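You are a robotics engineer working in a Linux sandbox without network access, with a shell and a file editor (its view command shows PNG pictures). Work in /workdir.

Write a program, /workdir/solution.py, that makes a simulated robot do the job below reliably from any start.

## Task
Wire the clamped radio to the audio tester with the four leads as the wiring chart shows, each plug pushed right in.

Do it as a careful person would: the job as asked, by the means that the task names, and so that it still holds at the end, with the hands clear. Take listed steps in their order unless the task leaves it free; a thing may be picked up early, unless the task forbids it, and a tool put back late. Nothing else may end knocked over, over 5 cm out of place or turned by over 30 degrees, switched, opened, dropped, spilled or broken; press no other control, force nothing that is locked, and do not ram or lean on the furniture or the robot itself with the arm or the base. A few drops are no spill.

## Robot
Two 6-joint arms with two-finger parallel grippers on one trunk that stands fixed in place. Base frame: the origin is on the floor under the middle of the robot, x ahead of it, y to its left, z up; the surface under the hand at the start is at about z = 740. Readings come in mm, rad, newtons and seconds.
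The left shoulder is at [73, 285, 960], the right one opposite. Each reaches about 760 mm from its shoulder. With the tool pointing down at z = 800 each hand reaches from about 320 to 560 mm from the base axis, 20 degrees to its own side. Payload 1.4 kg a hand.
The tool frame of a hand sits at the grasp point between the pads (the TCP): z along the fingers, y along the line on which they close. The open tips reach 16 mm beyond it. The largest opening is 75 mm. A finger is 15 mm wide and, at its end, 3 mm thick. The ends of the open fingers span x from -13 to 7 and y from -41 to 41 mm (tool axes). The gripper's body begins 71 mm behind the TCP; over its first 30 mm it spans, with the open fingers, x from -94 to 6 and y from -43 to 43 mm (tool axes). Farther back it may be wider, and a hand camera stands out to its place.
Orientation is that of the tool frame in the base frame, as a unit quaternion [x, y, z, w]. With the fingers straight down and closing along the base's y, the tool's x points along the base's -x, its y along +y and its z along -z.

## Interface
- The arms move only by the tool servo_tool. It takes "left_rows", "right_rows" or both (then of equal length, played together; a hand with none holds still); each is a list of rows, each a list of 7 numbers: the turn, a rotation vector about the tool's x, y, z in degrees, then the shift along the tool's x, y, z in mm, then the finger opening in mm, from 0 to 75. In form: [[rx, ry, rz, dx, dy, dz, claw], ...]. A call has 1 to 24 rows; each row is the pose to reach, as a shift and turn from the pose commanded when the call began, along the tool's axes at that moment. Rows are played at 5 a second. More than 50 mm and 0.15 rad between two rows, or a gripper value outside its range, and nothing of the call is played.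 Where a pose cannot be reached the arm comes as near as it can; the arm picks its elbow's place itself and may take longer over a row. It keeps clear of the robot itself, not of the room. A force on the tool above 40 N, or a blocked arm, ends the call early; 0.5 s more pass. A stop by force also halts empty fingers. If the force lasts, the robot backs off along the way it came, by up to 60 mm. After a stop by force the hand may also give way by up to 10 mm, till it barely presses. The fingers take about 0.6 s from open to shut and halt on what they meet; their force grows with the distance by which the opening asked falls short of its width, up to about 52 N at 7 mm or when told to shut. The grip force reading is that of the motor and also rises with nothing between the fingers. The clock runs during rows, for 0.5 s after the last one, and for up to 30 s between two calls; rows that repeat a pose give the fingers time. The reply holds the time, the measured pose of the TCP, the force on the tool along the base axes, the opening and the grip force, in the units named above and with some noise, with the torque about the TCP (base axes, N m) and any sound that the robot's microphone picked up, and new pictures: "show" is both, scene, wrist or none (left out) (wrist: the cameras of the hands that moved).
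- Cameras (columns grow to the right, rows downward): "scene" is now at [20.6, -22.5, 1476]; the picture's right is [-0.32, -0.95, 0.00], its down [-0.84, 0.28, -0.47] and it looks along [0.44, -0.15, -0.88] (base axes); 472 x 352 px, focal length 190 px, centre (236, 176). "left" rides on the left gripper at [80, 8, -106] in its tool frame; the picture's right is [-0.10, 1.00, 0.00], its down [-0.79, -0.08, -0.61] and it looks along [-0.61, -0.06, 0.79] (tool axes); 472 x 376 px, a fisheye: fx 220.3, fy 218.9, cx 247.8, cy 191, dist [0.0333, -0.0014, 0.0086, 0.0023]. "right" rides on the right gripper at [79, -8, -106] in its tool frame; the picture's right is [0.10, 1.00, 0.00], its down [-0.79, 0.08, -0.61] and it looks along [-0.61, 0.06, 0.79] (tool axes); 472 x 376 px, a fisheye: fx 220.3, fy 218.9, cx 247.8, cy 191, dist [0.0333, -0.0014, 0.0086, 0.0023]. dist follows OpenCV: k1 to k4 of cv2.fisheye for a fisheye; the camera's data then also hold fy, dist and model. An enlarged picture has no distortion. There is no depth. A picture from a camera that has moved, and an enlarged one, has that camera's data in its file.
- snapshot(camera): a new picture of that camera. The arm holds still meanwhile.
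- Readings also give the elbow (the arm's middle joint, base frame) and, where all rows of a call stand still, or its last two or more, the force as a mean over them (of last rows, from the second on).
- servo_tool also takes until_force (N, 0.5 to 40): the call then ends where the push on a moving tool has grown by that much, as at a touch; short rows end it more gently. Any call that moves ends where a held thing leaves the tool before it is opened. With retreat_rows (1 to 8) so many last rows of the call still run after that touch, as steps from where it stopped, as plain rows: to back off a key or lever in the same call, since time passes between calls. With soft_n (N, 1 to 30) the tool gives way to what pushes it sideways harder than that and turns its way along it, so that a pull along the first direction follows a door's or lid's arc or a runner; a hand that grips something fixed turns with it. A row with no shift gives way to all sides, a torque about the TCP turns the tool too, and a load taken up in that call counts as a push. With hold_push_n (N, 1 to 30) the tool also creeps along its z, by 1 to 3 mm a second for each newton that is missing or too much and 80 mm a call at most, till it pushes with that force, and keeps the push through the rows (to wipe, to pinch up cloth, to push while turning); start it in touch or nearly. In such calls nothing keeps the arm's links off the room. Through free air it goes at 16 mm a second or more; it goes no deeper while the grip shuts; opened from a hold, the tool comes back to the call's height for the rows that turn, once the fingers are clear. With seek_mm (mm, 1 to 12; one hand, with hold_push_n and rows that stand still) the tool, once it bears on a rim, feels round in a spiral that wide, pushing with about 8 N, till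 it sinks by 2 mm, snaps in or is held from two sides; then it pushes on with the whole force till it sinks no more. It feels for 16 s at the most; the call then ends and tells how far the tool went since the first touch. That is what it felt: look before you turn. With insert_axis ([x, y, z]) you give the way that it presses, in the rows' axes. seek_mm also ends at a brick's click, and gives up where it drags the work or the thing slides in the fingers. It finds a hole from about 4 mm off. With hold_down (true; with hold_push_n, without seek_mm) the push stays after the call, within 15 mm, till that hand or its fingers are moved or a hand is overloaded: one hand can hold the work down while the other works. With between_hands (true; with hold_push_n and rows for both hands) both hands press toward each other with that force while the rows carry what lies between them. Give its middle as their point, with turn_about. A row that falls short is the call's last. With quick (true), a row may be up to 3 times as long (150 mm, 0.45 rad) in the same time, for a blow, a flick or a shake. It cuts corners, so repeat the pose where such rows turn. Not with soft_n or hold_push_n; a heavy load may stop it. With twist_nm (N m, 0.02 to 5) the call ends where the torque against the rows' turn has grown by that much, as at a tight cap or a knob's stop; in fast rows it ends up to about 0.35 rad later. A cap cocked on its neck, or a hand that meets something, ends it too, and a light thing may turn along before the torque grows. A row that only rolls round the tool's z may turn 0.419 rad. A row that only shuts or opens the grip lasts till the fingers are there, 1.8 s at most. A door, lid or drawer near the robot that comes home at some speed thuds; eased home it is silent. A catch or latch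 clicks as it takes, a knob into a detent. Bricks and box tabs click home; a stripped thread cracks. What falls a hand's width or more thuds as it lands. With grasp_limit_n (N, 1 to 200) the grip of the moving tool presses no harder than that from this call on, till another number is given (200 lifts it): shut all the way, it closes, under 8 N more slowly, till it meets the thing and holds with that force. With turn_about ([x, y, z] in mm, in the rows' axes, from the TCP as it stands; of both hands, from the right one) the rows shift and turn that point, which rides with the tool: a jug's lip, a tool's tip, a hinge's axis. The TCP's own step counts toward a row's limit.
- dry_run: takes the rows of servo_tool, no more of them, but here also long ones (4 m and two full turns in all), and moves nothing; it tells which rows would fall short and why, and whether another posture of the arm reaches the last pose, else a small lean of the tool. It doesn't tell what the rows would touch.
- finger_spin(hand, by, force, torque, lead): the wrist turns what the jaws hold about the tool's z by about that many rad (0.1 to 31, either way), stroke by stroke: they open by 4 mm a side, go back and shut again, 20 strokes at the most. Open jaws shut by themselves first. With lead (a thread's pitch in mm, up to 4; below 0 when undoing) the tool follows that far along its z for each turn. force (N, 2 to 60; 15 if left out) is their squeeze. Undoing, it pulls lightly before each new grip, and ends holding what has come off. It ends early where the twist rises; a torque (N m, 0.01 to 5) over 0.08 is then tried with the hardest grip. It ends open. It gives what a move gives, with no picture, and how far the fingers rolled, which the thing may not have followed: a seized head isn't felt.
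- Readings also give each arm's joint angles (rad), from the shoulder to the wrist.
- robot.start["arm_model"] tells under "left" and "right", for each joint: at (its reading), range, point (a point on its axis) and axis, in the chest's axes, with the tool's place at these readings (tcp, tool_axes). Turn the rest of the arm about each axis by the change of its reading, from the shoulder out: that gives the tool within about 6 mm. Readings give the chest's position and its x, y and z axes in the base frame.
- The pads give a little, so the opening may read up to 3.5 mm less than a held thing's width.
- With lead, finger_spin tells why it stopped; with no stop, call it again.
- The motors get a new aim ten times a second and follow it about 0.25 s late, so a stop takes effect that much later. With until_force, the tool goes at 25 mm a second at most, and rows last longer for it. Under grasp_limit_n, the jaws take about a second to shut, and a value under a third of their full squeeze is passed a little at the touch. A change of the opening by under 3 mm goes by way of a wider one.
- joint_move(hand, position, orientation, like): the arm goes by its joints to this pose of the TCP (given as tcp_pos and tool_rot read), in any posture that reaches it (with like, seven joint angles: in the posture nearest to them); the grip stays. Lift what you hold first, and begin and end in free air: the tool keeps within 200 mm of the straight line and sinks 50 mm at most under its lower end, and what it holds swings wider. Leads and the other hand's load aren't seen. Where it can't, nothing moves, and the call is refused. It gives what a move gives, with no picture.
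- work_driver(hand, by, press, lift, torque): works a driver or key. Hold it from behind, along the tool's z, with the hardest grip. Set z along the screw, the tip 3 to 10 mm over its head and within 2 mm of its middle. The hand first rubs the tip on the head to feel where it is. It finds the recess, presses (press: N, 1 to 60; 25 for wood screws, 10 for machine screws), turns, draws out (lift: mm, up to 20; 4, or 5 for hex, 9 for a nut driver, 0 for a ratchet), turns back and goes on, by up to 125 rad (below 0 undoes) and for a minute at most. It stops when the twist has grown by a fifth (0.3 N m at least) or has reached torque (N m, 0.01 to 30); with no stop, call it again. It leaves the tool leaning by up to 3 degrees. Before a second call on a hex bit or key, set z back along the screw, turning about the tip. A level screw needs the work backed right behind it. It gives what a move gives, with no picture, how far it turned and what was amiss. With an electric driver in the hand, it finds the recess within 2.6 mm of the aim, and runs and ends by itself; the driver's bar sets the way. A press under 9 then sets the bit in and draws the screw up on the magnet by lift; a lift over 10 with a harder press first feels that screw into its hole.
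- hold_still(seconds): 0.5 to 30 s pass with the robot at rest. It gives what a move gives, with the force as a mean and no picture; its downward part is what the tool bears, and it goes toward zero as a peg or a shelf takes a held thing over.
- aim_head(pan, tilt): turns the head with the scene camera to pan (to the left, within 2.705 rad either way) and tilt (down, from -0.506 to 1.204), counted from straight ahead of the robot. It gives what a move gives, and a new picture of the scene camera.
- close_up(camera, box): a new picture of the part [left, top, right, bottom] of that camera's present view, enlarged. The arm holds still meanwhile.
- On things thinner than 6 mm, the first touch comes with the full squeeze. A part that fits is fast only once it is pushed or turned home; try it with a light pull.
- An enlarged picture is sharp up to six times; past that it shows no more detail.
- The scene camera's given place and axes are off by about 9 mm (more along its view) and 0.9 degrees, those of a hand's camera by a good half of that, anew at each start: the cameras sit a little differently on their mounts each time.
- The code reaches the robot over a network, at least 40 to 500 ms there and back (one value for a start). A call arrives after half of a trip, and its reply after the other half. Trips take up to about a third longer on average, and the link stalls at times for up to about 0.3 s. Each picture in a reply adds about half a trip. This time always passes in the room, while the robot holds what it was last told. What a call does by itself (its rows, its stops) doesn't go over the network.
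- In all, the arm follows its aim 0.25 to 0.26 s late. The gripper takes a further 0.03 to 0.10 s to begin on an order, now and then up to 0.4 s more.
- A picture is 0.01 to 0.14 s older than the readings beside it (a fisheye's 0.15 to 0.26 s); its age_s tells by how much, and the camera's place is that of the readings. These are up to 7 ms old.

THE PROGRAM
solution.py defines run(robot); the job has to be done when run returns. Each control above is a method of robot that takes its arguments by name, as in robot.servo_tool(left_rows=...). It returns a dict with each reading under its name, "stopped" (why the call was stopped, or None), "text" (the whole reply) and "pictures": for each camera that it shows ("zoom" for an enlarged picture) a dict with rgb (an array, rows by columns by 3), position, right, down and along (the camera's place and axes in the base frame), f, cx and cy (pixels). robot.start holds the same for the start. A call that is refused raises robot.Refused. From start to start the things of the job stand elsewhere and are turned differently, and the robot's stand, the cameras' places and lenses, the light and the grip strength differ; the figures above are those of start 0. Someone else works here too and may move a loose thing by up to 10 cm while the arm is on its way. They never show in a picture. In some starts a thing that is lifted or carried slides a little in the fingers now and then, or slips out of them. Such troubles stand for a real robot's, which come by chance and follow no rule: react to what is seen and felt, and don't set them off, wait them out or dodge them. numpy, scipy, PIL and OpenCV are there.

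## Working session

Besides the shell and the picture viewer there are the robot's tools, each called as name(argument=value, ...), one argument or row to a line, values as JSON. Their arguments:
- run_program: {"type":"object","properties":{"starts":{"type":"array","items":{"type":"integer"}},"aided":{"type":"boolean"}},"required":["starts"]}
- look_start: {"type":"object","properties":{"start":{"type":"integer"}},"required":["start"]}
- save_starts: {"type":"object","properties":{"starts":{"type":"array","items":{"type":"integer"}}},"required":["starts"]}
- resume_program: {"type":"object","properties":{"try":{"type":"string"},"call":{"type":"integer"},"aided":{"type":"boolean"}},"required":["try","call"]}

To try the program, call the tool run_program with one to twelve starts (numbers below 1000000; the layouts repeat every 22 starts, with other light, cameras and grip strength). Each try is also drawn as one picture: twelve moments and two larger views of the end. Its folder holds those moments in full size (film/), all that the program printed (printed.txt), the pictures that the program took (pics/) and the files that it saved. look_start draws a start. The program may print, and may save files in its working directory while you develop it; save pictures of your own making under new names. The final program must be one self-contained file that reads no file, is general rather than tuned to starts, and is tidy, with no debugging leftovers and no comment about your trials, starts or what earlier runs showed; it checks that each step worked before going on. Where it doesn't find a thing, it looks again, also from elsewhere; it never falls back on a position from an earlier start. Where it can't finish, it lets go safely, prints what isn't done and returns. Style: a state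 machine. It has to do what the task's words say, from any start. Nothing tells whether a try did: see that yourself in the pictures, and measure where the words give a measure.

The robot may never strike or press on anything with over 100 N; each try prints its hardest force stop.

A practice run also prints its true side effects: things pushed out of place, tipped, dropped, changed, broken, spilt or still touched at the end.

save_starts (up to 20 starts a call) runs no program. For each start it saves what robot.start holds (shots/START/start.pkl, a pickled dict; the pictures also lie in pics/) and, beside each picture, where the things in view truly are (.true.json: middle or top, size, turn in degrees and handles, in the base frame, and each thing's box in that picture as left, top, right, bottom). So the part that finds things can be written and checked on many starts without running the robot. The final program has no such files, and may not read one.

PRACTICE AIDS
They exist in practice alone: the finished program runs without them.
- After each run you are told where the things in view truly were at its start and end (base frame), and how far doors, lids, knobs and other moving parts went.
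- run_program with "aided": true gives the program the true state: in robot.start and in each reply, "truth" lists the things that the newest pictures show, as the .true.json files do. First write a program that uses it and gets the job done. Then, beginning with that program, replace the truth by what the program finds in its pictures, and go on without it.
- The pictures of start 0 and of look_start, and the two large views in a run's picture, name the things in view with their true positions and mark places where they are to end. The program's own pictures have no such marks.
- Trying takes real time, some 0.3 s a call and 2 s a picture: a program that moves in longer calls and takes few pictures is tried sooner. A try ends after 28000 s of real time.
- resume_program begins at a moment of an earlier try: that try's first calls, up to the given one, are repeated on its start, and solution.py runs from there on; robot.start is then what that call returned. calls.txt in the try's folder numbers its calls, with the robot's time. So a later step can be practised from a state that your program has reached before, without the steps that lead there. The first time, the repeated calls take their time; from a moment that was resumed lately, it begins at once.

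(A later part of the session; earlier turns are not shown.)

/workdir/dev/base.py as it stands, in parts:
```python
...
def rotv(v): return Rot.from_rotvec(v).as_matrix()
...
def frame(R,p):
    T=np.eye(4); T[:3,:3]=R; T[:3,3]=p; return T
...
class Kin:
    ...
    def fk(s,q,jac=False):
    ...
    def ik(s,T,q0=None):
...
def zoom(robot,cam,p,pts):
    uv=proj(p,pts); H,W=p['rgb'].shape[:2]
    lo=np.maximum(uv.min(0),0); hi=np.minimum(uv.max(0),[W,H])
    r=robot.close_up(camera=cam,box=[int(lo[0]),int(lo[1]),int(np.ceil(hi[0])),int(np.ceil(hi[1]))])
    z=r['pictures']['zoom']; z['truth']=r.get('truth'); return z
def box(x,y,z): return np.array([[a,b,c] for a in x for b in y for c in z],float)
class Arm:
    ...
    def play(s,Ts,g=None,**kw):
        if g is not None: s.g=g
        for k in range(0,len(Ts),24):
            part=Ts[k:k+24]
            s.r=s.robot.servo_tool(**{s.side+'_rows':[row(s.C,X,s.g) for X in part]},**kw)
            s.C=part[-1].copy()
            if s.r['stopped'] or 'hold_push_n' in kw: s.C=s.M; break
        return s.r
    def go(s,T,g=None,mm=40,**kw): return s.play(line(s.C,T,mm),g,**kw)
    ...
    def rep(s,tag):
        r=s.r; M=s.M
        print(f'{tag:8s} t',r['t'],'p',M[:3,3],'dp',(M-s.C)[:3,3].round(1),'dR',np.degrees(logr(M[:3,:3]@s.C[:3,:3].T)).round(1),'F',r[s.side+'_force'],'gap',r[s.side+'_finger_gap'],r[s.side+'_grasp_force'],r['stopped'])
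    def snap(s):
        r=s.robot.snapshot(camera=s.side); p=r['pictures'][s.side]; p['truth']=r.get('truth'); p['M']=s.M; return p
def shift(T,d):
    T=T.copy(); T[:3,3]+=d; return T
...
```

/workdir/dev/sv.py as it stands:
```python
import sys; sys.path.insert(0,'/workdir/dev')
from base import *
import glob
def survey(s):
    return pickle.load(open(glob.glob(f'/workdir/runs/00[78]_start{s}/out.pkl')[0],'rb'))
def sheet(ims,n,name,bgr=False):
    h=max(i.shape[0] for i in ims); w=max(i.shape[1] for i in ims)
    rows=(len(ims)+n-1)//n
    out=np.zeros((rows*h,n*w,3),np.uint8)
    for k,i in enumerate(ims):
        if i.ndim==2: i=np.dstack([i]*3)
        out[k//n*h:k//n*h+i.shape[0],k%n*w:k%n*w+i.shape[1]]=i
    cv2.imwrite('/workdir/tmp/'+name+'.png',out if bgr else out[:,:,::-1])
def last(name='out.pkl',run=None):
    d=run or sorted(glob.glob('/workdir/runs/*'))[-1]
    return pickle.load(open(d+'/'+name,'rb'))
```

```bash
cd /workdir; grep -v '^\s*$' runs/014_start12/printed.txt | cut -c1-200
```

```text
   true {'centre': [453.0, -131.0, 777.0], 'yaw': -89.0, 'tilt': 90, 'foot_top_z': [769.0, 786.0]}
servo    t 20.4 p [ 465.5 -140.6  794.9] dp [-0.4  4.   3.7] dR [ 0.4 -0.2 -0. ] F [-3.3, -1.7, 0.1] gap 14.1 58.0 None
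      dq [ -7.   8.   4.  -8.   1. -10.] tau [-0.18  0.51  1.35  0.78  0.05 -0.03] []
   true {'centre': [469.0, -137.0, 788.0], 'yaw': -90.0, 'tilt': 91, 'foot_top_z': [780.0, 797.0]}
servo    t 21.2 p [ 468.3 -138.9  794. ] dp [-0.3  3.4  2.8] dR [ 0.3 -0.2  0.1] F [-1.8, -1.2, 0.4] gap 14.1 57.8 None
      dq [-7.  6.  3. -6.  0. -7.] tau [-0.2   0.16  0.69  0.43  0.1  -0.05] []
   true {'centre': [472.0, -136.0, 788.0], 'yaw': -90.0, 'tilt': 91, 'foot_top_z': [779.0, 796.0]}
servo    t 22.2 p [ 468.4 -138.9  794. ] dp [-0.2  2.1  2.8] dR [ 0.4 -0.2  0.1] F [-1.8, -1.6, -0.3] gap 14.1 57.9 None
      dq [-3.  8. -0. -3.  4. -3.] tau [-0.36  0.48  0.94  0.52  0.12 -0.06] []
   true {'centre': [472.0, -136.0, 788.0], 'yaw': -90.0, 'tilt': 91, 'foot_top_z': [779.0, 796.0]}
servo    t 23.1 p [ 468.6 -137.9  793.7] dp [0.  1.7 2.5] dR [ 0.3 -0.2  0.2] F [0.2, 0.0, -0.5] gap 14.1 58.0 None
      dq [-2.  6.  0. -3.  3. -1.] tau [-0.05  0.17  0.06 -0.01  0.02  0.01] []
   true {'centre': [473.0, -136.0, 787.0], 'yaw': -90.0, 'tilt': 91, 'foot_top_z': [778.0, 795.0]}
push     t 24.1 p [ 471.6 -138.   792.7] dp [-2.   1.6  1.5] dR [0.3 0.2 0.1] F [-2.0, -0.7, -0.6] gap 14.1 58.5 None
      dq [-3.  7. -3. -6.  4. -5.] tau [ 0.02  0.56  0.94  0.49 -0.01 -0.  ] []
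push     t 24.9 p [ 472.1 -138.1  792.6] dp [-6.5  1.4  0.4] dR [0.  1.5 0.1] F [-2.2, -0.2, 0.4] gap 14.1 58.2 None
      dq [ -5.   5.   4. -34.   9.  -8.] tau [ 0.27  0.16  0.68  0.44 -0.11  0.  ] []
push     t 25.7 p [ 472.4 -138.4  792.8] dp [-11.2   0.9  -0.5] dR [-0.3  2.8  0.5] F [-3.7, -0.2, 1.7] gap 14.1 57.9 None
      dq [ -6.   6.   8. -62.  14.  -5.] tau [ 0.48 -0.18  0.83  0.64 -0.13  0.03] []
   true {'centre': [475.0, -134.0, 786.0], 'yaw': -89.0, 'tilt': 89, 'foot_top_z': [777.0, 794.0]}
push     t 26.8 p [ 472.6 -138.5  792.6] dp [-16.    0.3  -1.6] dR [-0.7  4.   0.9] F [-3.3, -0.7, 1.4] gap 14.1 58.2 None
      dq [ -8.   8.   9. -86.  19.  -2.] tau [ 0.22 -0.03  0.9   0.67 -0.03 -0.01] []
push     t 27.5 p [ 472.9 -138.3  790.7] dp [-20.7  -0.1  -4.6] dR [-0.8  4.9  1. ] F [-5.2, 0.0, 3.2] gap 14.1 57.5 None
      dq [-10.   8.   1. -93.  22.  -4.] tau [ 0.84 -0.47  1.04  0.93 -0.22 -0.03] []
push     t 28.3 p [ 473.1 -138.4  790.4] dp [-25.5  -0.6  -7.9] dR [-1.   5.8  1.2] F [-5.7, -0.9, 1.7] gap 14.1 58.1 None
      dq [ -11.    7.   -6. -103.   26.   -5.] tau [ 0.52  0.23  1.7   1.17 -0.17 -0.01] []
push     t 29.1 p [ 473.4 -138.3  790.5] dp [-30.2  -1.  -11.1] dR [-1.   6.9  1.3] F [-6.7, 0.7, 1.5] gap 14.1 58.1 None
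      dq [ -12.    6.  -10. -115.   33.   -7.] tau [ 1.42  0.35  1.85  1.24 -0.51 -0.01] []
push     t 29.9 p [ 473.5 -138.3  790.3] dp [-35.1  -1.4 -14.5] dR [-1.2  8.2  1.5] F [-9.4, -1.7, 1.9] gap 14.1 58.1 None
      dq [ -12.    3.  -10. -135.   39.   -9.] tau [ 0.78  0.74  3.04  1.97 -0.21 -0.06] []
   true {'centre': [475.0, -134.0, 783.0], 'yaw': -90.0, 'tilt': 89, 'foot_top_z': [775.0, 792.0]}
push     t 30.9 p [ 473.8 -138.3  790.5] dp [-39.8  -1.8 -17.7] dR [-1.3  9.4  1.8] F [-7.1, -0.4, 2.2] gap 14.1 58.0 None
      dq [ -13.    2.  -12. -151.   47.   -8.] tau [ 0.98  0.21  1.99  1.39 -0.32 -0.02] []
push     t 31.7 p [ 473.9 -138.3  790.6] dp [-44.7  -2.2 -20.8] dR [-1.5 10.5  2.1] F [-7.1, -1.7, 2.5] gap 14.1 57.8 None
      dq [ -14.    3.  -17. -166.   53.   -8.] tau [ 0.44  0.19  2.13  1.51 -0.17 -0.05] []
push     t 32.5 p [ 474.4 -138.5  790.5] dp [-49.2  -2.8 -24. ] dR [-1.7 11.6  2.4] F [-9.1, -0.1, 2.3] gap 14.1 58.0 None
      dq [ -14.    2.  -21. -180.   59.   -7.] tau [ 1.41  0.51  2.68  1.83 -0.52  0.03] []
push     t 33.3 p [ 474.5 -138.4  790.6] dp [-54.1  -3.3 -27.1] dR [-1.9 12.7  2.7] F [-10.6, -1.9, 2.4] gap 14.1 58.1 None
      dq [ -15.    4.  -27. -194.   65.   -6.] tau [ 0.94  0.76  3.4   2.25 -0.33 -0.08] []
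push     t 34.1 p [ 474.8 -138.5  790.6] dp [-58.8  -3.9 -30.2] dR [-2.2 13.9  3. ] F [-12.9, -0.9, 2.1] gap 14.1 57.6 None
      dq [ -16.    3.  -29. -214.   70.   -5.] tau [ 1.69  1.16  4.12  2.65 -0.57 -0.03] []
   true {'centre': [475.0, -134.0, 783.0], 'yaw': -89.0, 'tilt': 89, 'foot_top_z': [775.0, 792.0]}
push     t 35.2 p [ 475.3 -138.4  791. ] dp [-63.3  -4.4 -32.9] dR [-2.5 15.   3.2] F [-11.4, -1.2, 2.7] gap 14.1 58.0 None
      dq [ -18.    5.  -32. -232.   74.   -5.] tau [ 1.34  0.75  3.53  2.37 -0.49 -0.03] []
push     t 36.0 p [ 475.6 -138.4  790.9] dp [-68.   -4.9 -35.7] dR [-2.9 15.9  3.5] F [-14.5, -1.3, 4.3] gap 14.1 58.5 None
      dq [ -20.    7.  -37. -247.   74.   -4.] tau [ 1.82  0.47  4.11  2.82 -0.62 -0.03] []
push     t 36.8 p [ 475.6 -138.4  791.1] dp [-73.   -5.4 -38.3] dR [-3.3 16.9  3.7] F [-14.4, -0.5, 5.1] gap 14.1 57.9 None
      dq [ -23.   11.  -44. -262.   75.   -4.] tau [ 2.07  0.12  3.79  2.73 -0.63 -0.01] []
push     t 37.6 p [ 475.8 -138.3  790.8] dp [-77.8  -5.8 -41.2] dR [-3.7 18.   3.8] F [-18.2, -3.0, 6.7] gap 14.1 57.8 None
      dq [ -26.   13.  -47. -280.   75.   -5.] tau [ 1.68  0.02  4.9   3.48 -0.45 -0.1 ] []
push     t 38.4 p [ 476.1 -138.3  791. ] dp [-82.5  -6.2 -43.9] dR [-4.1 19.2  4.1] F [-19.8, -2.0, 7.7] gap 14.1 58.2 None
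      dq [ -28.   14.  -49. -303.   77.   -4.] tau [ 2.37 -0.23  5.03  3.66 -0.69 -0.08] []
   true {'centre': [476.0, -134.0, 783.0], 'yaw': -89.0, 'tilt': 89, 'foot_top_z': [775.0, 792.0]}
push     t 39.4 p [ 476.2 -138.2  790.9] dp [-87.4  -6.5 -46.7] dR [-4.5 20.4  4.4] F [-18.7, -1.6, 8.5] gap 14.1 57.6 None
      dq [ -30.   17.  -51. -325.   79.   -3.] tau [ 2.32 -0.61  4.52  3.48 -0.67 -0.06] []
push     t 40.2 p [ 476.4 -138.1  790.9] dp [-92.2  -6.7 -49.5] dR [-5.1 21.6  4.3] F [-20.0, -2.7, 9.3] gap 14.1 57.9 None
      dq [ -34.   19.  -51. -351.   75.   -7.] tau [ 2.07 -0.8   4.8   3.68 -0.6  -0.06] []
push     t 41.0 p [ 476.6 -138.1  790.8] dp [-97.   -6.9 -52.4] dR [-5.5 22.7  4.5] F [-22.7, -2.7, 10.5] gap 14.1 57.8 None
      dq [ -37.   22.  -54. -373.   75.   -7.] tau [ 2.51 -0.94  5.38  4.11 -0.66 -0.08] []
push     t 41.8 p [ 477.2 -138.3  790.7] dp [-101.4   -7.3  -55.4] dR [-5.6 24.   4.9] F [-24.4, -1.5, 12.0] gap 14.1 57.7 None
      dq [ -36.   26.  -56. -396.   83.   -6.] tau [ 3.22 -1.44  5.35  4.21 -0.89  0.02] []
   true {'centre': [476.0, -134.0, 783.0], 'yaw': -89.0, 'tilt': 89, 'foot_top_z': [774.0, 792.0]}
```

```bash
cd /workdir; python3 -c "
import sys; sys.path.insert(0,'dev')
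from sv import *
P=last()
sheet([cv2.resize(p['rgb'][200:400,110:330],None,fx=2,fy=2) for p in P[1:7:2]],3,'a')"
```

```text
(no output)
```

View /workdir/tmp/a.png

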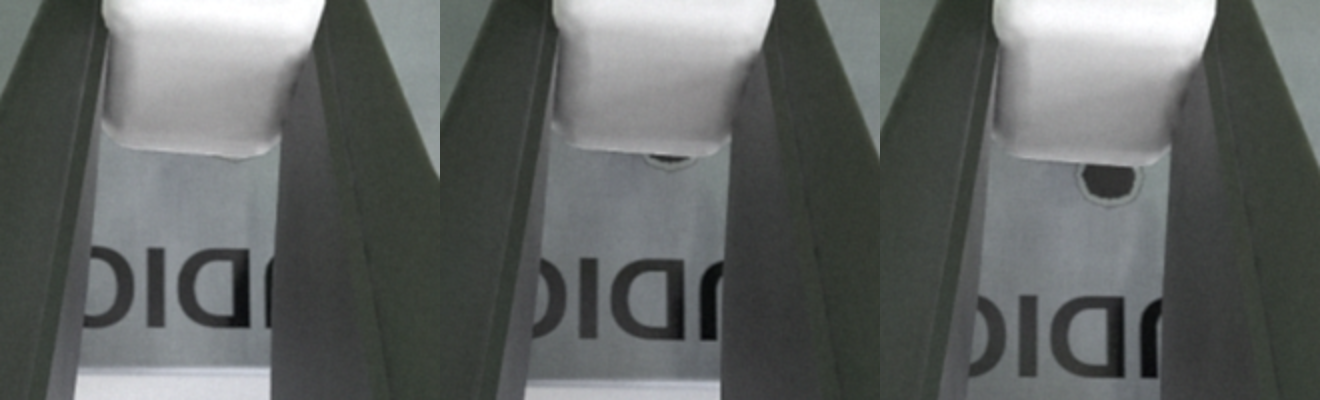

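```bash
cd /workdir; cat > solution.py <<'EOF'
import sys; sys.path.insert(0,'/workdir/dev')
from base import *
KJ=np.array([80,80,80,10,10,10.])
def run(robot):
    R=Arm(robot,'right'); R.g=0; P=[]; LOG=[]
    M=R.M; R.C=frame(rotv(-np.radians([.7,.1,.3]))@M[:3,:3],M[:3,3]-[1.2,6,3.1])
    def true():
        p=R.snap(); ts=[t for t in p['truth'] if t['name']=='white plug']
        t=min(ts,key=lambda t:np.linalg.norm(np.array(t['centre'])-R.M[:3,3])); print('   true',{k:v for k,v in t.items() if k not in('box','name','size')}); return np.array(t['centre']),p
    def look():
        c,p=true(); z=zoom(robot,'right',p,(R.M@np.c_[box([-40,20],[-30,30],[10]),np.ones(4)].T).T[:,:3]); P.extend([p,z])
    def log(tag):
        R.rep(tag); 
        x=[l for l in R.r['text'].split('\n') if not l.startswith(('left','right','chest','head','t:'))]
        if x: print(x, [k for k in R.r if not k.startswith(('left','right','chest','head'))])
    def pressed(T,f):
        q,_=R.K.ik(T,R.q); _,J,_=R.K.fk(q,True); J[:3]/=1000
        w=np.r_[f,0,0,np.cross([0,0,-0.0105],[f,0,0])]
        return R.K.fk(q+J.T@w/KJ)
    goal=np.array([471,-131.5,788.5])
    for k in range(4):
        c,p=true(); R.go(shift(R.C,0.9*(goal-c))); log('servo')
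    look()
    D=R.C.copy()
    for k in range(1,7):
        R.go(shift(D,[3*k,0,0])); log('fwd'); true()
    look()
    D=R.C.copy()
    for f in (3,6,9,12,15,18,21,24):
        R.go(pressed(D,f),mm=12); log('f%d'%f); true()
    look()
    D=R.M
    R.go(D,mm=15); log('relax'); look()
    R.go(pressed(D,-4),mm=12); log('pull'); look()
    R.go(D,mm=15); log('relax')
    R.play([R.C]*2,26); log('open'); look()
    R.go(shift(R.C,[-20,0,35])); log('back'); look()
    pickle.dump(P,open('out.pkl','wb'))
    print('\n'*40+' '*3000)
EOF
```

```text
(no output)
```

resume_program(
  try="010_start12",
  call=20,
  aided=true,
)

```text
start 12: the program ran to its end; ended at 56 s after 55 calls; force stops 0; side effects: none; picture: runs/015_start12/film.png
truly, at the start (base frame, mm): black lead middle [402.0, 15.0, 742.0]; black plug middle [546.0, 121.0, 747.0], turned -63.0 degrees; black plug middle [572.0, 67.0, 747.0], turned -63.0 degrees; red lead middle [369.0, -277.0, 743.0]; red plug middle [308.0, -30.0, 747.0], turned 14.0 degrees; red plug middle [430.0, -524.0, 747.0], turned -166.0 degrees; yellow lead middle [483.0, -291.0, 744.0]; yellow plug middle [472.0, -75.0, 747.0], turned 1.0 degrees; yellow plug middle [482.0, -507.0, 747.0], turned 180.0 degrees; white lead middle [475.0, -372.0, 743.0]; white plug middle [434.0, -205.0, 747.0], turned 13.0 degrees; white plug middle [518.0, -538.0, 747.0], turned -163.0 degrees; top tool cabinet drawer middle [607.0, 600.0, 872.0], slid to 0.0 (shut 0.0, open 375.0); second tool cabinet drawer middle [607.0, 600.0, 779.0], slid to 0.0 (shut 0.0, open 375.0)
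truly, at the end (base frame, mm): black lead middle [402.0, 15.0, 742.0]; black plug middle [546.0, 121.0, 747.0], turned -63.0 degrees; black plug middle [572.0, 67.0, 747.0], turned -63.0 degrees; red lead middle [369.0, -277.0, 743.0]; red plug middle [308.0, -30.0, 747.0], turned 14.0 degrees; red plug middle [430.0, -524.0, 747.0], turned -166.0 degrees; yellow lead middle [461.0, -292.0, 746.0]; yellow plug middle [472.0, -75.0, 747.0], turned 1.0 degrees; yellow plug middle [477.0, -507.0, 747.0], turned -166.0 degrees; white lead middle [426.0, -243.0, 754.0]; white plug middle [489.0, -131.0, 785.0], turned -90.0 degrees; white plug middle [470.0, -401.0, 747.0], turned -149.0 degrees; wiring chart middle [798.0, -230.0, 913.0], turned -84.0 degrees; top tool cabinet drawer middle [607.0, 600.0, 872.0], slid to 0.0 (shut 0.0, open 375.0); second tool cabinet drawer middle [607.0, 600.0, 779.0], slid to 0.0 (shut 0.0, open 375.0)
truly, parts that move: top tool cabinet drawer slides from 0 (shut) to 375 (open) mm: 0 at the start, 0 to 0 on the way, 0 at the end; second tool cabinet drawer slides from 0 (shut) to 375 (open) mm: 0 at the start, 0 to 0 on the way, 0 at the end
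```

```bash
cd /workdir; grep -v '^\s*$' runs/015_start12/printed.txt | cut -c1-250
```

```text
   true {'centre': [453.0, -131.0, 777.0], 'yaw': -89.0, 'tilt': 90, 'foot_top_z': [769.0, 786.0]}
servo    t 20.4 p [ 465.4 -137.4  796.1] dp [0.4 4.4 4.5] dR [ 0.4 -0.3 -0. ] F [-2.3, -1.3, -0.2] gap 14.1 58.0 None
   true {'centre': [469.0, -134.0, 789.0], 'yaw': -90.0, 'tilt': 91, 'foot_top_z': [781.0, 798.0]}
servo    t 21.3 p [ 465.5 -136.9  793.4] dp [-1.3  2.7  2.2] dR [ 0.3 -0.   0.1] F [-1.9, -1.2, 0.6] gap 14.1 58.1 None
   true {'centre': [469.0, -134.0, 787.0], 'yaw': -90.0, 'tilt': 91, 'foot_top_z': [779.0, 795.0]}
servo    t 22.2 p [ 468.7 -135.3  796.1] dp [0.1 2.  3.6] dR [ 0.3 -0.2  0.1] F [-2.2, -1.4, 0.6] gap 14.1 57.8 None
   true {'centre': [472.0, -132.0, 789.0], 'yaw': -90.0, 'tilt': 91, 'foot_top_z': [781.0, 798.0]}
servo    t 23.1 p [ 468.5 -134.9  795.8] dp [0.8 2.  3.7] dR [ 0.3 -0.2  0.2] F [-1.0, 0.2, -0.5] gap 14.1 58.0 None
   true {'centre': [472.0, -132.0, 789.0], 'yaw': -90.0, 'tilt': 91, 'foot_top_z': [781.0, 797.0]}
fwd      t 24.1 p [ 470.6 -134.9  794. ] dp [-0.1  2.   1.9] dR [ 0.3 -0.   0.1] F [-1.6, -1.2, 1.2] gap 14.1 58.6 None
   true {'centre': [474.0, -132.0, 788.0], 'yaw': -90.0, 'tilt': 91, 'foot_top_z': [779.0, 796.0]}
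fwd      t 25.2 p [ 472.  -135.   794.2] dp [-1.7  1.9  2.1] dR [0.3 0.2 0.2] F [-2.2, -0.8, 0.0] gap 14.1 58.2 None
   true {'centre': [475.0, -131.0, 788.0], 'yaw': -90.0, 'tilt': 90, 'foot_top_z': [779.0, 796.0]}
fwd      t 26.1 p [ 473.  -134.6  793.6] dp [-3.7  2.3  1.5] dR [0.  0.6 0.1] F [-4.3, -1.9, 0.3] gap 14.1 57.9 None
   true {'centre': [476.0, -131.0, 787.0], 'yaw': -90.0, 'tilt': 90, 'foot_top_z': [779.0, 795.0]}
fwd      t 27.1 p [ 474.3 -134.7  793. ] dp [-5.4  2.2  0.9] dR [0.  0.8 0.2] F [-2.7, -1.3, 1.6] gap 14.1 57.9 None
   true {'centre': [477.0, -131.0, 786.0], 'yaw': -90.0, 'tilt': 90, 'foot_top_z': [778.0, 794.0]}
fwd      t 28.0 p [ 475.1 -134.9  793.5] dp [-7.6  2.   1.4] dR [-0.   1.3  0.3] F [-3.8, -0.6, 0.9] gap 14.1 57.6 None
   true {'centre': [478.0, -131.0, 786.0], 'yaw': -90.0, 'tilt': 89, 'foot_top_z': [778.0, 795.0]}
fwd      t 29.0 p [ 475.7 -134.9  793.5] dp [-10.    2.    1.4] dR [-0.2  1.8  0.4] F [-5.2, -0.6, 1.9] gap 14.1 58.0 None
   true {'centre': [479.0, -131.0, 787.0], 'yaw': -90.0, 'tilt': 89, 'foot_top_z': [778.0, 795.0]}
   true {'centre': [479.0, -131.0, 787.0], 'yaw': -90.0, 'tilt': 89, 'foot_top_z': [778.0, 795.0]}
f3       t 30.6 p [ 479.6 -135.   793.9] dp [-27.5  -0.9 -11.1] dR [-1.3  6.5  1.2] F [-5.7, -1.0, -1.5] gap 14.1 58.3 None
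   true {'centre': [482.0, -131.0, 787.0], 'yaw': -90.0, 'tilt': 89, 'foot_top_z': [778.0, 795.0]}
f6       t 31.9 p [ 481.6 -134.8  794.2] dp [-46.   -2.9 -25.4] dR [-2.2 11.   2. ] F [-5.3, 0.1, -1.5] gap 14.1 58.5 None
   true {'centre': [483.0, -131.0, 787.0], 'yaw': -90.0, 'tilt': 89, 'foot_top_z': [778.0, 795.0]}
f9       t 33.2 p [ 483.5 -134.9  794.6] dp [-63.8  -4.5 -41.2] dR [-3.2 15.4  2.9] F [-6.3, 0.5, -1.0] gap 14.1 57.8 None
   true {'centre': [484.0, -131.0, 786.0], 'yaw': -90.0, 'tilt': 89, 'foot_top_z': [778.0, 795.0]}
f12      t 34.6 p [ 485.1 -135.4  794.4] dp [-80.8  -5.9 -59.1] dR [-4.2 19.9  4. ] F [-13.1, -0.3, 0.0] gap 14.1 57.8 None
   true {'centre': [485.0, -131.0, 786.0], 'yaw': -90.0, 'tilt': 89, 'foot_top_z': [778.0, 795.0]}
f15      t 36.4 p [ 485.4 -134.5  793.3] dp [0. 0. 0.] dR [0. 0. 0.] F [1.4, 0.2, -2.1] gap 14.1 58.2 stopped in row 3 (right hand): the arm was blocked; the commanded pose is now the measured one
['heard: snap', 'stops so far: 1', 'stopped in row 3 (right hand): the arm was blocked; the commanded pose is now the measured one'] ['stopped', 'text', 't', 'heard', 'stops so far', 'stopped in row 3 (right hand)', 'truth', 'pictures']
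   true {'centre': [489.0, -131.0, 786.0], 'yaw': -90.0, 'tilt': 90, 'foot_top_z': [778.0, 794.0]}
f18      t 40.2 p [ 485.4 -134.8  792.8] dp [0. 0. 0.] dR [0. 0. 0.] F [-0.4, -0.5, -3.4] gap 14.1 58.4 stopped in row 13 (right hand): the arm was blocked; the commanded pose is now the measured one
['stops so far: 2', 'stopped in row 13 (right hand): the arm was blocked; the commanded pose is now the measured one'] ['stopped', 'text', 't', 'stops so far', 'stopped in row 13 (right hand)', 'truth', 'pictures']
   true {'centre': [489.0, -131.0, 786.0], 'yaw': -90.0, 'tilt': 91, 'foot_top_z': [777.0, 794.0]}
f21      t 44.4 p [ 485.4 -135.1  792.3] dp [0. 0. 0.] dR [0. 0. 0.] F [0.0, -0.6, -4.0] gap 14.1 57.5 stopped in row 15 (right hand): the arm was blocked; the commanded pose is now the measured one
['stops so far: 3', 'stopped in row 15 (right hand): the arm was blocked; the commanded pose is now the measured one'] ['stopped', 'text', 't', 'stops so far', 'stopped in row 15 (right hand)', 'truth', 'pictures']
   true {'centre': [489.0, -131.0, 786.0], 'yaw': -90.0, 'tilt': 91, 'foot_top_z': [777.0, 794.0]}
f24      t 49.1 p [ 485.3 -135.1  792.2] dp [0. 0. 0.] dR [0. 0. 0.] F [-0.4, 0.8, -2.8] gap 14.1 58.6 stopped in row 17 (right hand): the arm was blocked; the commanded pose is now the measured one
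['stops so far: 4', 'stopped in row 17 (right hand): the arm was blocked; the commanded pose is now the measured one'] ['stopped', 'text', 't', 'stops so far', 'stopped in row 17 (right hand)', 'truth', 'pictures']
   true {'centre': [489.0, -131.0, 786.0], 'yaw': -90.0, 'tilt': 91, 'foot_top_z': [777.0, 794.0]}
   true {'centre': [489.0, -131.0, 786.0], 'yaw': -90.0, 'tilt': 91, 'foot_top_z': [777.0, 794.0]}
relax    t 50.2 p [ 485.  -134.4  792.1] dp [-0.3  0.7 -0.1] dR [-0.  -0.1  0.1] F [0.4, 1.1, 0.3] gap 14.1 58.0 None
['stops so far: 4'] ['stopped', 'text', 't', 'stops so far', 'truth', 'pictures']
   true {'centre': [489.0, -131.0, 785.0], 'yaw': -90.0, 'tilt': 91, 'foot_top_z': [777.0, 794.0]}
pull     t 51.7 p [ 483.4 -133.   791.6] dp [27.5  6.4 14.4] dR [ 1.5 -6.4 -0.9] F [3.3, 1.6, 2.3] gap 14.1 58.1 None
['stops so far: 4'] ['stopped', 'text', 't', 'stops so far', 'truth', 'pictures']
   true {'centre': [489.0, -131.0, 785.0], 'yaw': -90.0, 'tilt': 91, 'foot_top_z': [777.0, 794.0]}
relax    t 53.1 p [ 485.4 -134.8  791.8] dp [ 0.1  0.3 -0.4] dR [-0.1 -0.5 -0. ] F [-4.8, -0.3, 3.2] gap 14.1 57.5 None
['stops so far: 4'] ['stopped', 'text', 't', 'stops so far', 'truth', 'pictures']
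open     t 54.4 p [ 488.3 -134.6  792.9] dp [3.  0.5 0.7] dR [-0.  -1.2 -0.3] F [-0.7, 0.3, -0.8] gap 26.1 0.1 None
['stops so far: 4'] ['stopped', 'text', 't', 'stops so far', 'truth', 'pictures']
   true {'centre': [489.0, -131.0, 785.0], 'yaw': -90.0, 'tilt': 92, 'foot_top_z': [777.0, 794.0]}
back     t 55.6 p [ 474.9 -133.5  827.7] dp [9.6 1.6 0.5] dR [-0.1 -2.1 -0.4] F [2.3, 0.3, -0.1] gap 26.1 0.1 None
['stops so far: 4'] ['stopped', 'text', 't', 'stops so far', 'truth', 'pictures']
   true {'centre': [489.0, -131.0, 785.0], 'yaw': -90.0, 'tilt': 92, 'foot_top_z': [777.0, 794.0]}
```

```bash
cd /workdir; python3 -c "
import sys; sys.path.insert(0,'dev')
from sv import *
ims=[]
for s in (1,9):
  o=last(run=f'runs/011_start{s}')
  print([(v['tag'],v['side']) for v in o['views']])
o=last(run='runs/011_start9')
P=last(run='runs/015_start12')
sheet([v['z']['rgb'] for v in o['views']][:9]+[P[i]['rgb'] for i in (3,5,-1)],4,'a')
im=cv2.imread('tmp/a.png'); cv2.imwrite('tmp/a.png',cv2.resize(im,None,fx=.8,fy=.8,interpolation=cv2.INTER_AREA))"
```

```text
[('up', 'right'), ('tester', 'right'), ('tester', 'right'), ('tester', 'right'), ('tester', 'right'), ('tester', 'right'), ('up', 'right'), ('radio', 'right'), ('radio', 'right'), ('radio', 'right'), ('radio', 'right'), ('radio', 'right'), ('red', 'right'), ('yellow', 'right'), ('up', 'left'), ('radio', 'left'), ('radio', 'left'), ('radio', 'left'), ('radio', 'left'), ('radio', 'left'), ('black', 'left')]
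[('up', 'right'), ('tester', 'right'), ('tester', 'right'), ('tester', 'right'), ('tester', 'right'), ('tester', 'right'), ('up', 'right'), ('radio', 'right'), ('radio', 'right'), ('radio', 'right'), ('radio', 'right'), ('radio', 'right'), ('red', 'right'), ('yellow', 'right'), ('up', 'left'), ('radio', 'left'), ('radio', 'left'), ('radio', 'left'), ('radio', 'left'), ('radio', 'left'), ('black', 'left')]Traceback (most recent call last):
  File "<string>", line 10, in <module>
    sheet([v['z']['rgb'] for v in o['views']][:9]+[P[i]['rgb'] for i in (3,5,-1)],4,'a')
           ~^^^^^
KeyError: 'z'
```

View /workdir/tmp/a.png

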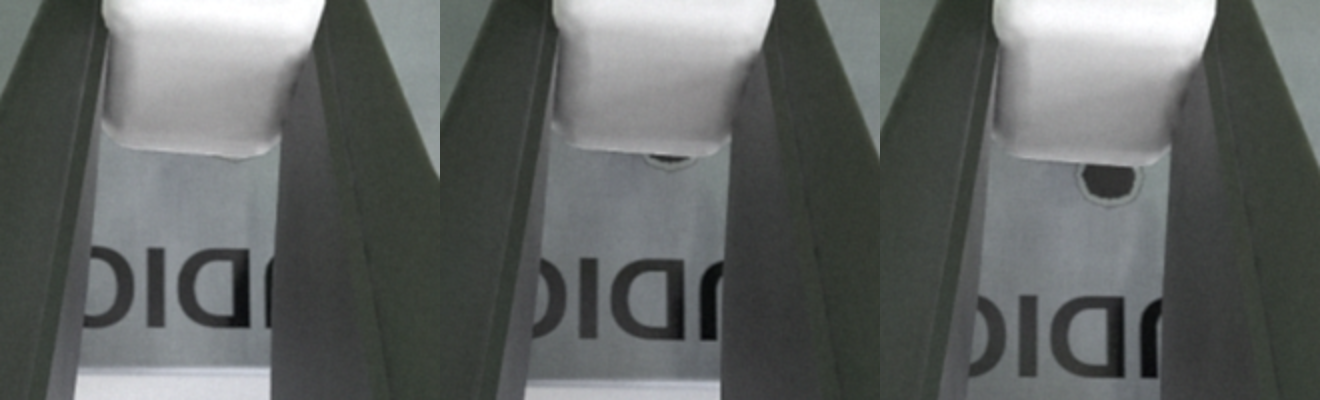

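```bash
cd /workdir; rm tmp/a.png; python3 -c "
import sys; sys.path.insert(0,'dev')
from sv import *
o=last(run='runs/011_start9')
V=o['views']
P=last(run='runs/015_start12')
sheet([V[i]['z']['rgb'] for i in (1,2,4,7,8,10,12,13,20)]+[P[i]['rgb'] for i in (3,5,-1)],4,'a')
im=cv2.imread('tmp/a.png'); cv2.imwrite('tmp/a.png',cv2.resize(im,None,fx=.8,fy=.8,interpolation=cv2.INTER_AREA))"; cat runs/011_start9/solution.py
```

```text
import sys; sys.path.insert(0,'/workdir/dev')
from base import *
def run(robot):
    S=robot.start; out={'start':S,'views':[]}
    A={s:Arm(robot,s) for s in ('left','right')}
    for a in A.values(): a.goq(PARK,30)
    r=robot.aim_head(pan=-0.2,tilt=1.0); p=r['pictures']['scene']; truth=r['truth']; out['truth']=truth
    im=warp(p,[900,500,740],[0,-3,0],[-3,0,0],433,280).astype(float)
    g=(im[...,1]>1.1*im[...,0])&(im[...,1]>1.1*im[...,2])
    cols=np.nonzero(g.sum(0)>40)[0]; rws=np.nonzero(g.sum(1)>100)[0]
    yl,yr,xf=500-3*cols[0],500-3*cols[-1],900-3*rws[-1]; out['table']=(yl,yr,xf)
    out['radio']=zoom(robot,'scene',p,box([xf+255,xf+295],[yl-180,yl-420],[740,820]))
    out['tester']=zoom(robot,'scene',p,box([xf+255,xf+295],[yl-440,yl-680],[740,820]))
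    def view(a,T,g,tag,pts=None):
        q,e=a.K.ik(T)
        if e>1: print('skip',tag); return
        a.goq(q,g) if np.linalg.norm(T[:3,3]-a.C[:3,3])>200 else a.go(T,g)
        p=a.snap(); v={'tag':tag,'side':a.side,'p':p,'r':{k:x for k,x in a.r.items() if k!='pictures'}}
        if pts is not None: v['z']=zoom(robot,a.side,p,pts)
        out['views'].append(v)
    x=xf+262
    for side,list_ in (('right',[('tester',548),('radio',288)]),('left',[('radio',288)])):
        a=A[side]
        for name,dy in list_:
            y=yl-dy; face=box([x],[y-115,y+115],[735,820])
            view(a,frame(tool_rot(0,.5),[x-80,y,880]),75,'up')
            for lean,d,dy2,z in ((.7,70,0,830),(.5,60,0,810),(.5,50,50,790),(.5,50,-50,790),(.35,60,0,800)):
                view(a,frame(tool_rot(0,lean),[x-d,y+dy2,z]),75 if z>800 else 15,name,face)
            a.go(shift(a.C,[0,0,70]))
        if side=='right':
            for col in ('red','yellow'):
                c,yaw=min(plugs_true(truth,col),key=lambda t:abs(t[0][1]+150))
                view(a,frame(tool_rot(0,0),c+[45,0,75]),75,col,c+box([-25,25],[-45,45],[0]))
        else:
            c,yaw=min(plugs_true(truth,'black'),key=lambda t:t[0][0])
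            view(a,frame(tool_rot(-1.2,0),c+[15,-45,85]),75,'black',c+box([-45,45],[-45,45],[0]))
        a.go(shift(a.C,[0,0,90])); a.goq(PARK,30)
    pickle.dump(out,open('out.pkl','wb'))
```

View /workdir/tmp/a.png

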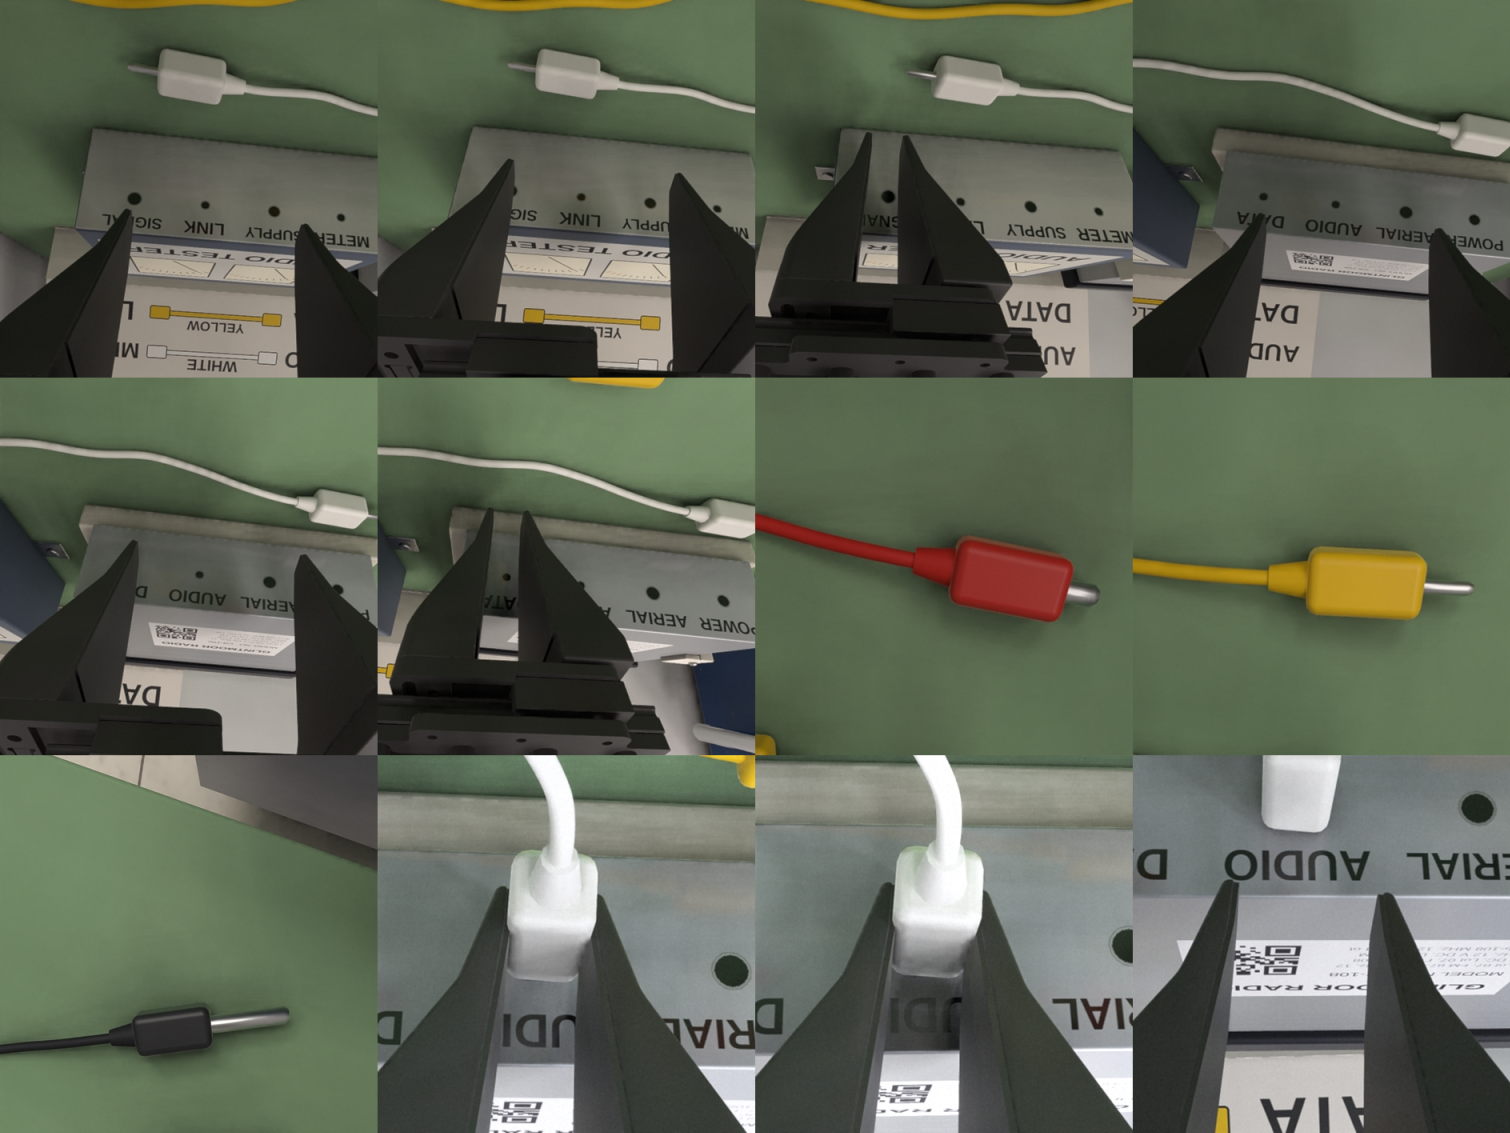

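```bash
cd /workdir; rm tmp/a.png; python3 -c "
import sys; sys.path.insert(0,'dev')
from sv import *
sheet([survey(s)['chart']['rgb'] for s in (0,1,3,4,5,8,10,13,14,17,19,21)],4,'a')
im=cv2.imread('tmp/a.png'); cv2.imwrite('tmp/a.png',cv2.resize(im,None,fx=.8,fy=.8,interpolation=cv2.INTER_AREA))"; grep -n "chart" runs/008_start11/solution.py
```

```text
19:    out['chart']=zoom(robot,'scene',p,np.r_[box([xf+500],[yl-150,yl-700],[740]),box([xf+620],[yl-150,yl-700],[1100])])
```

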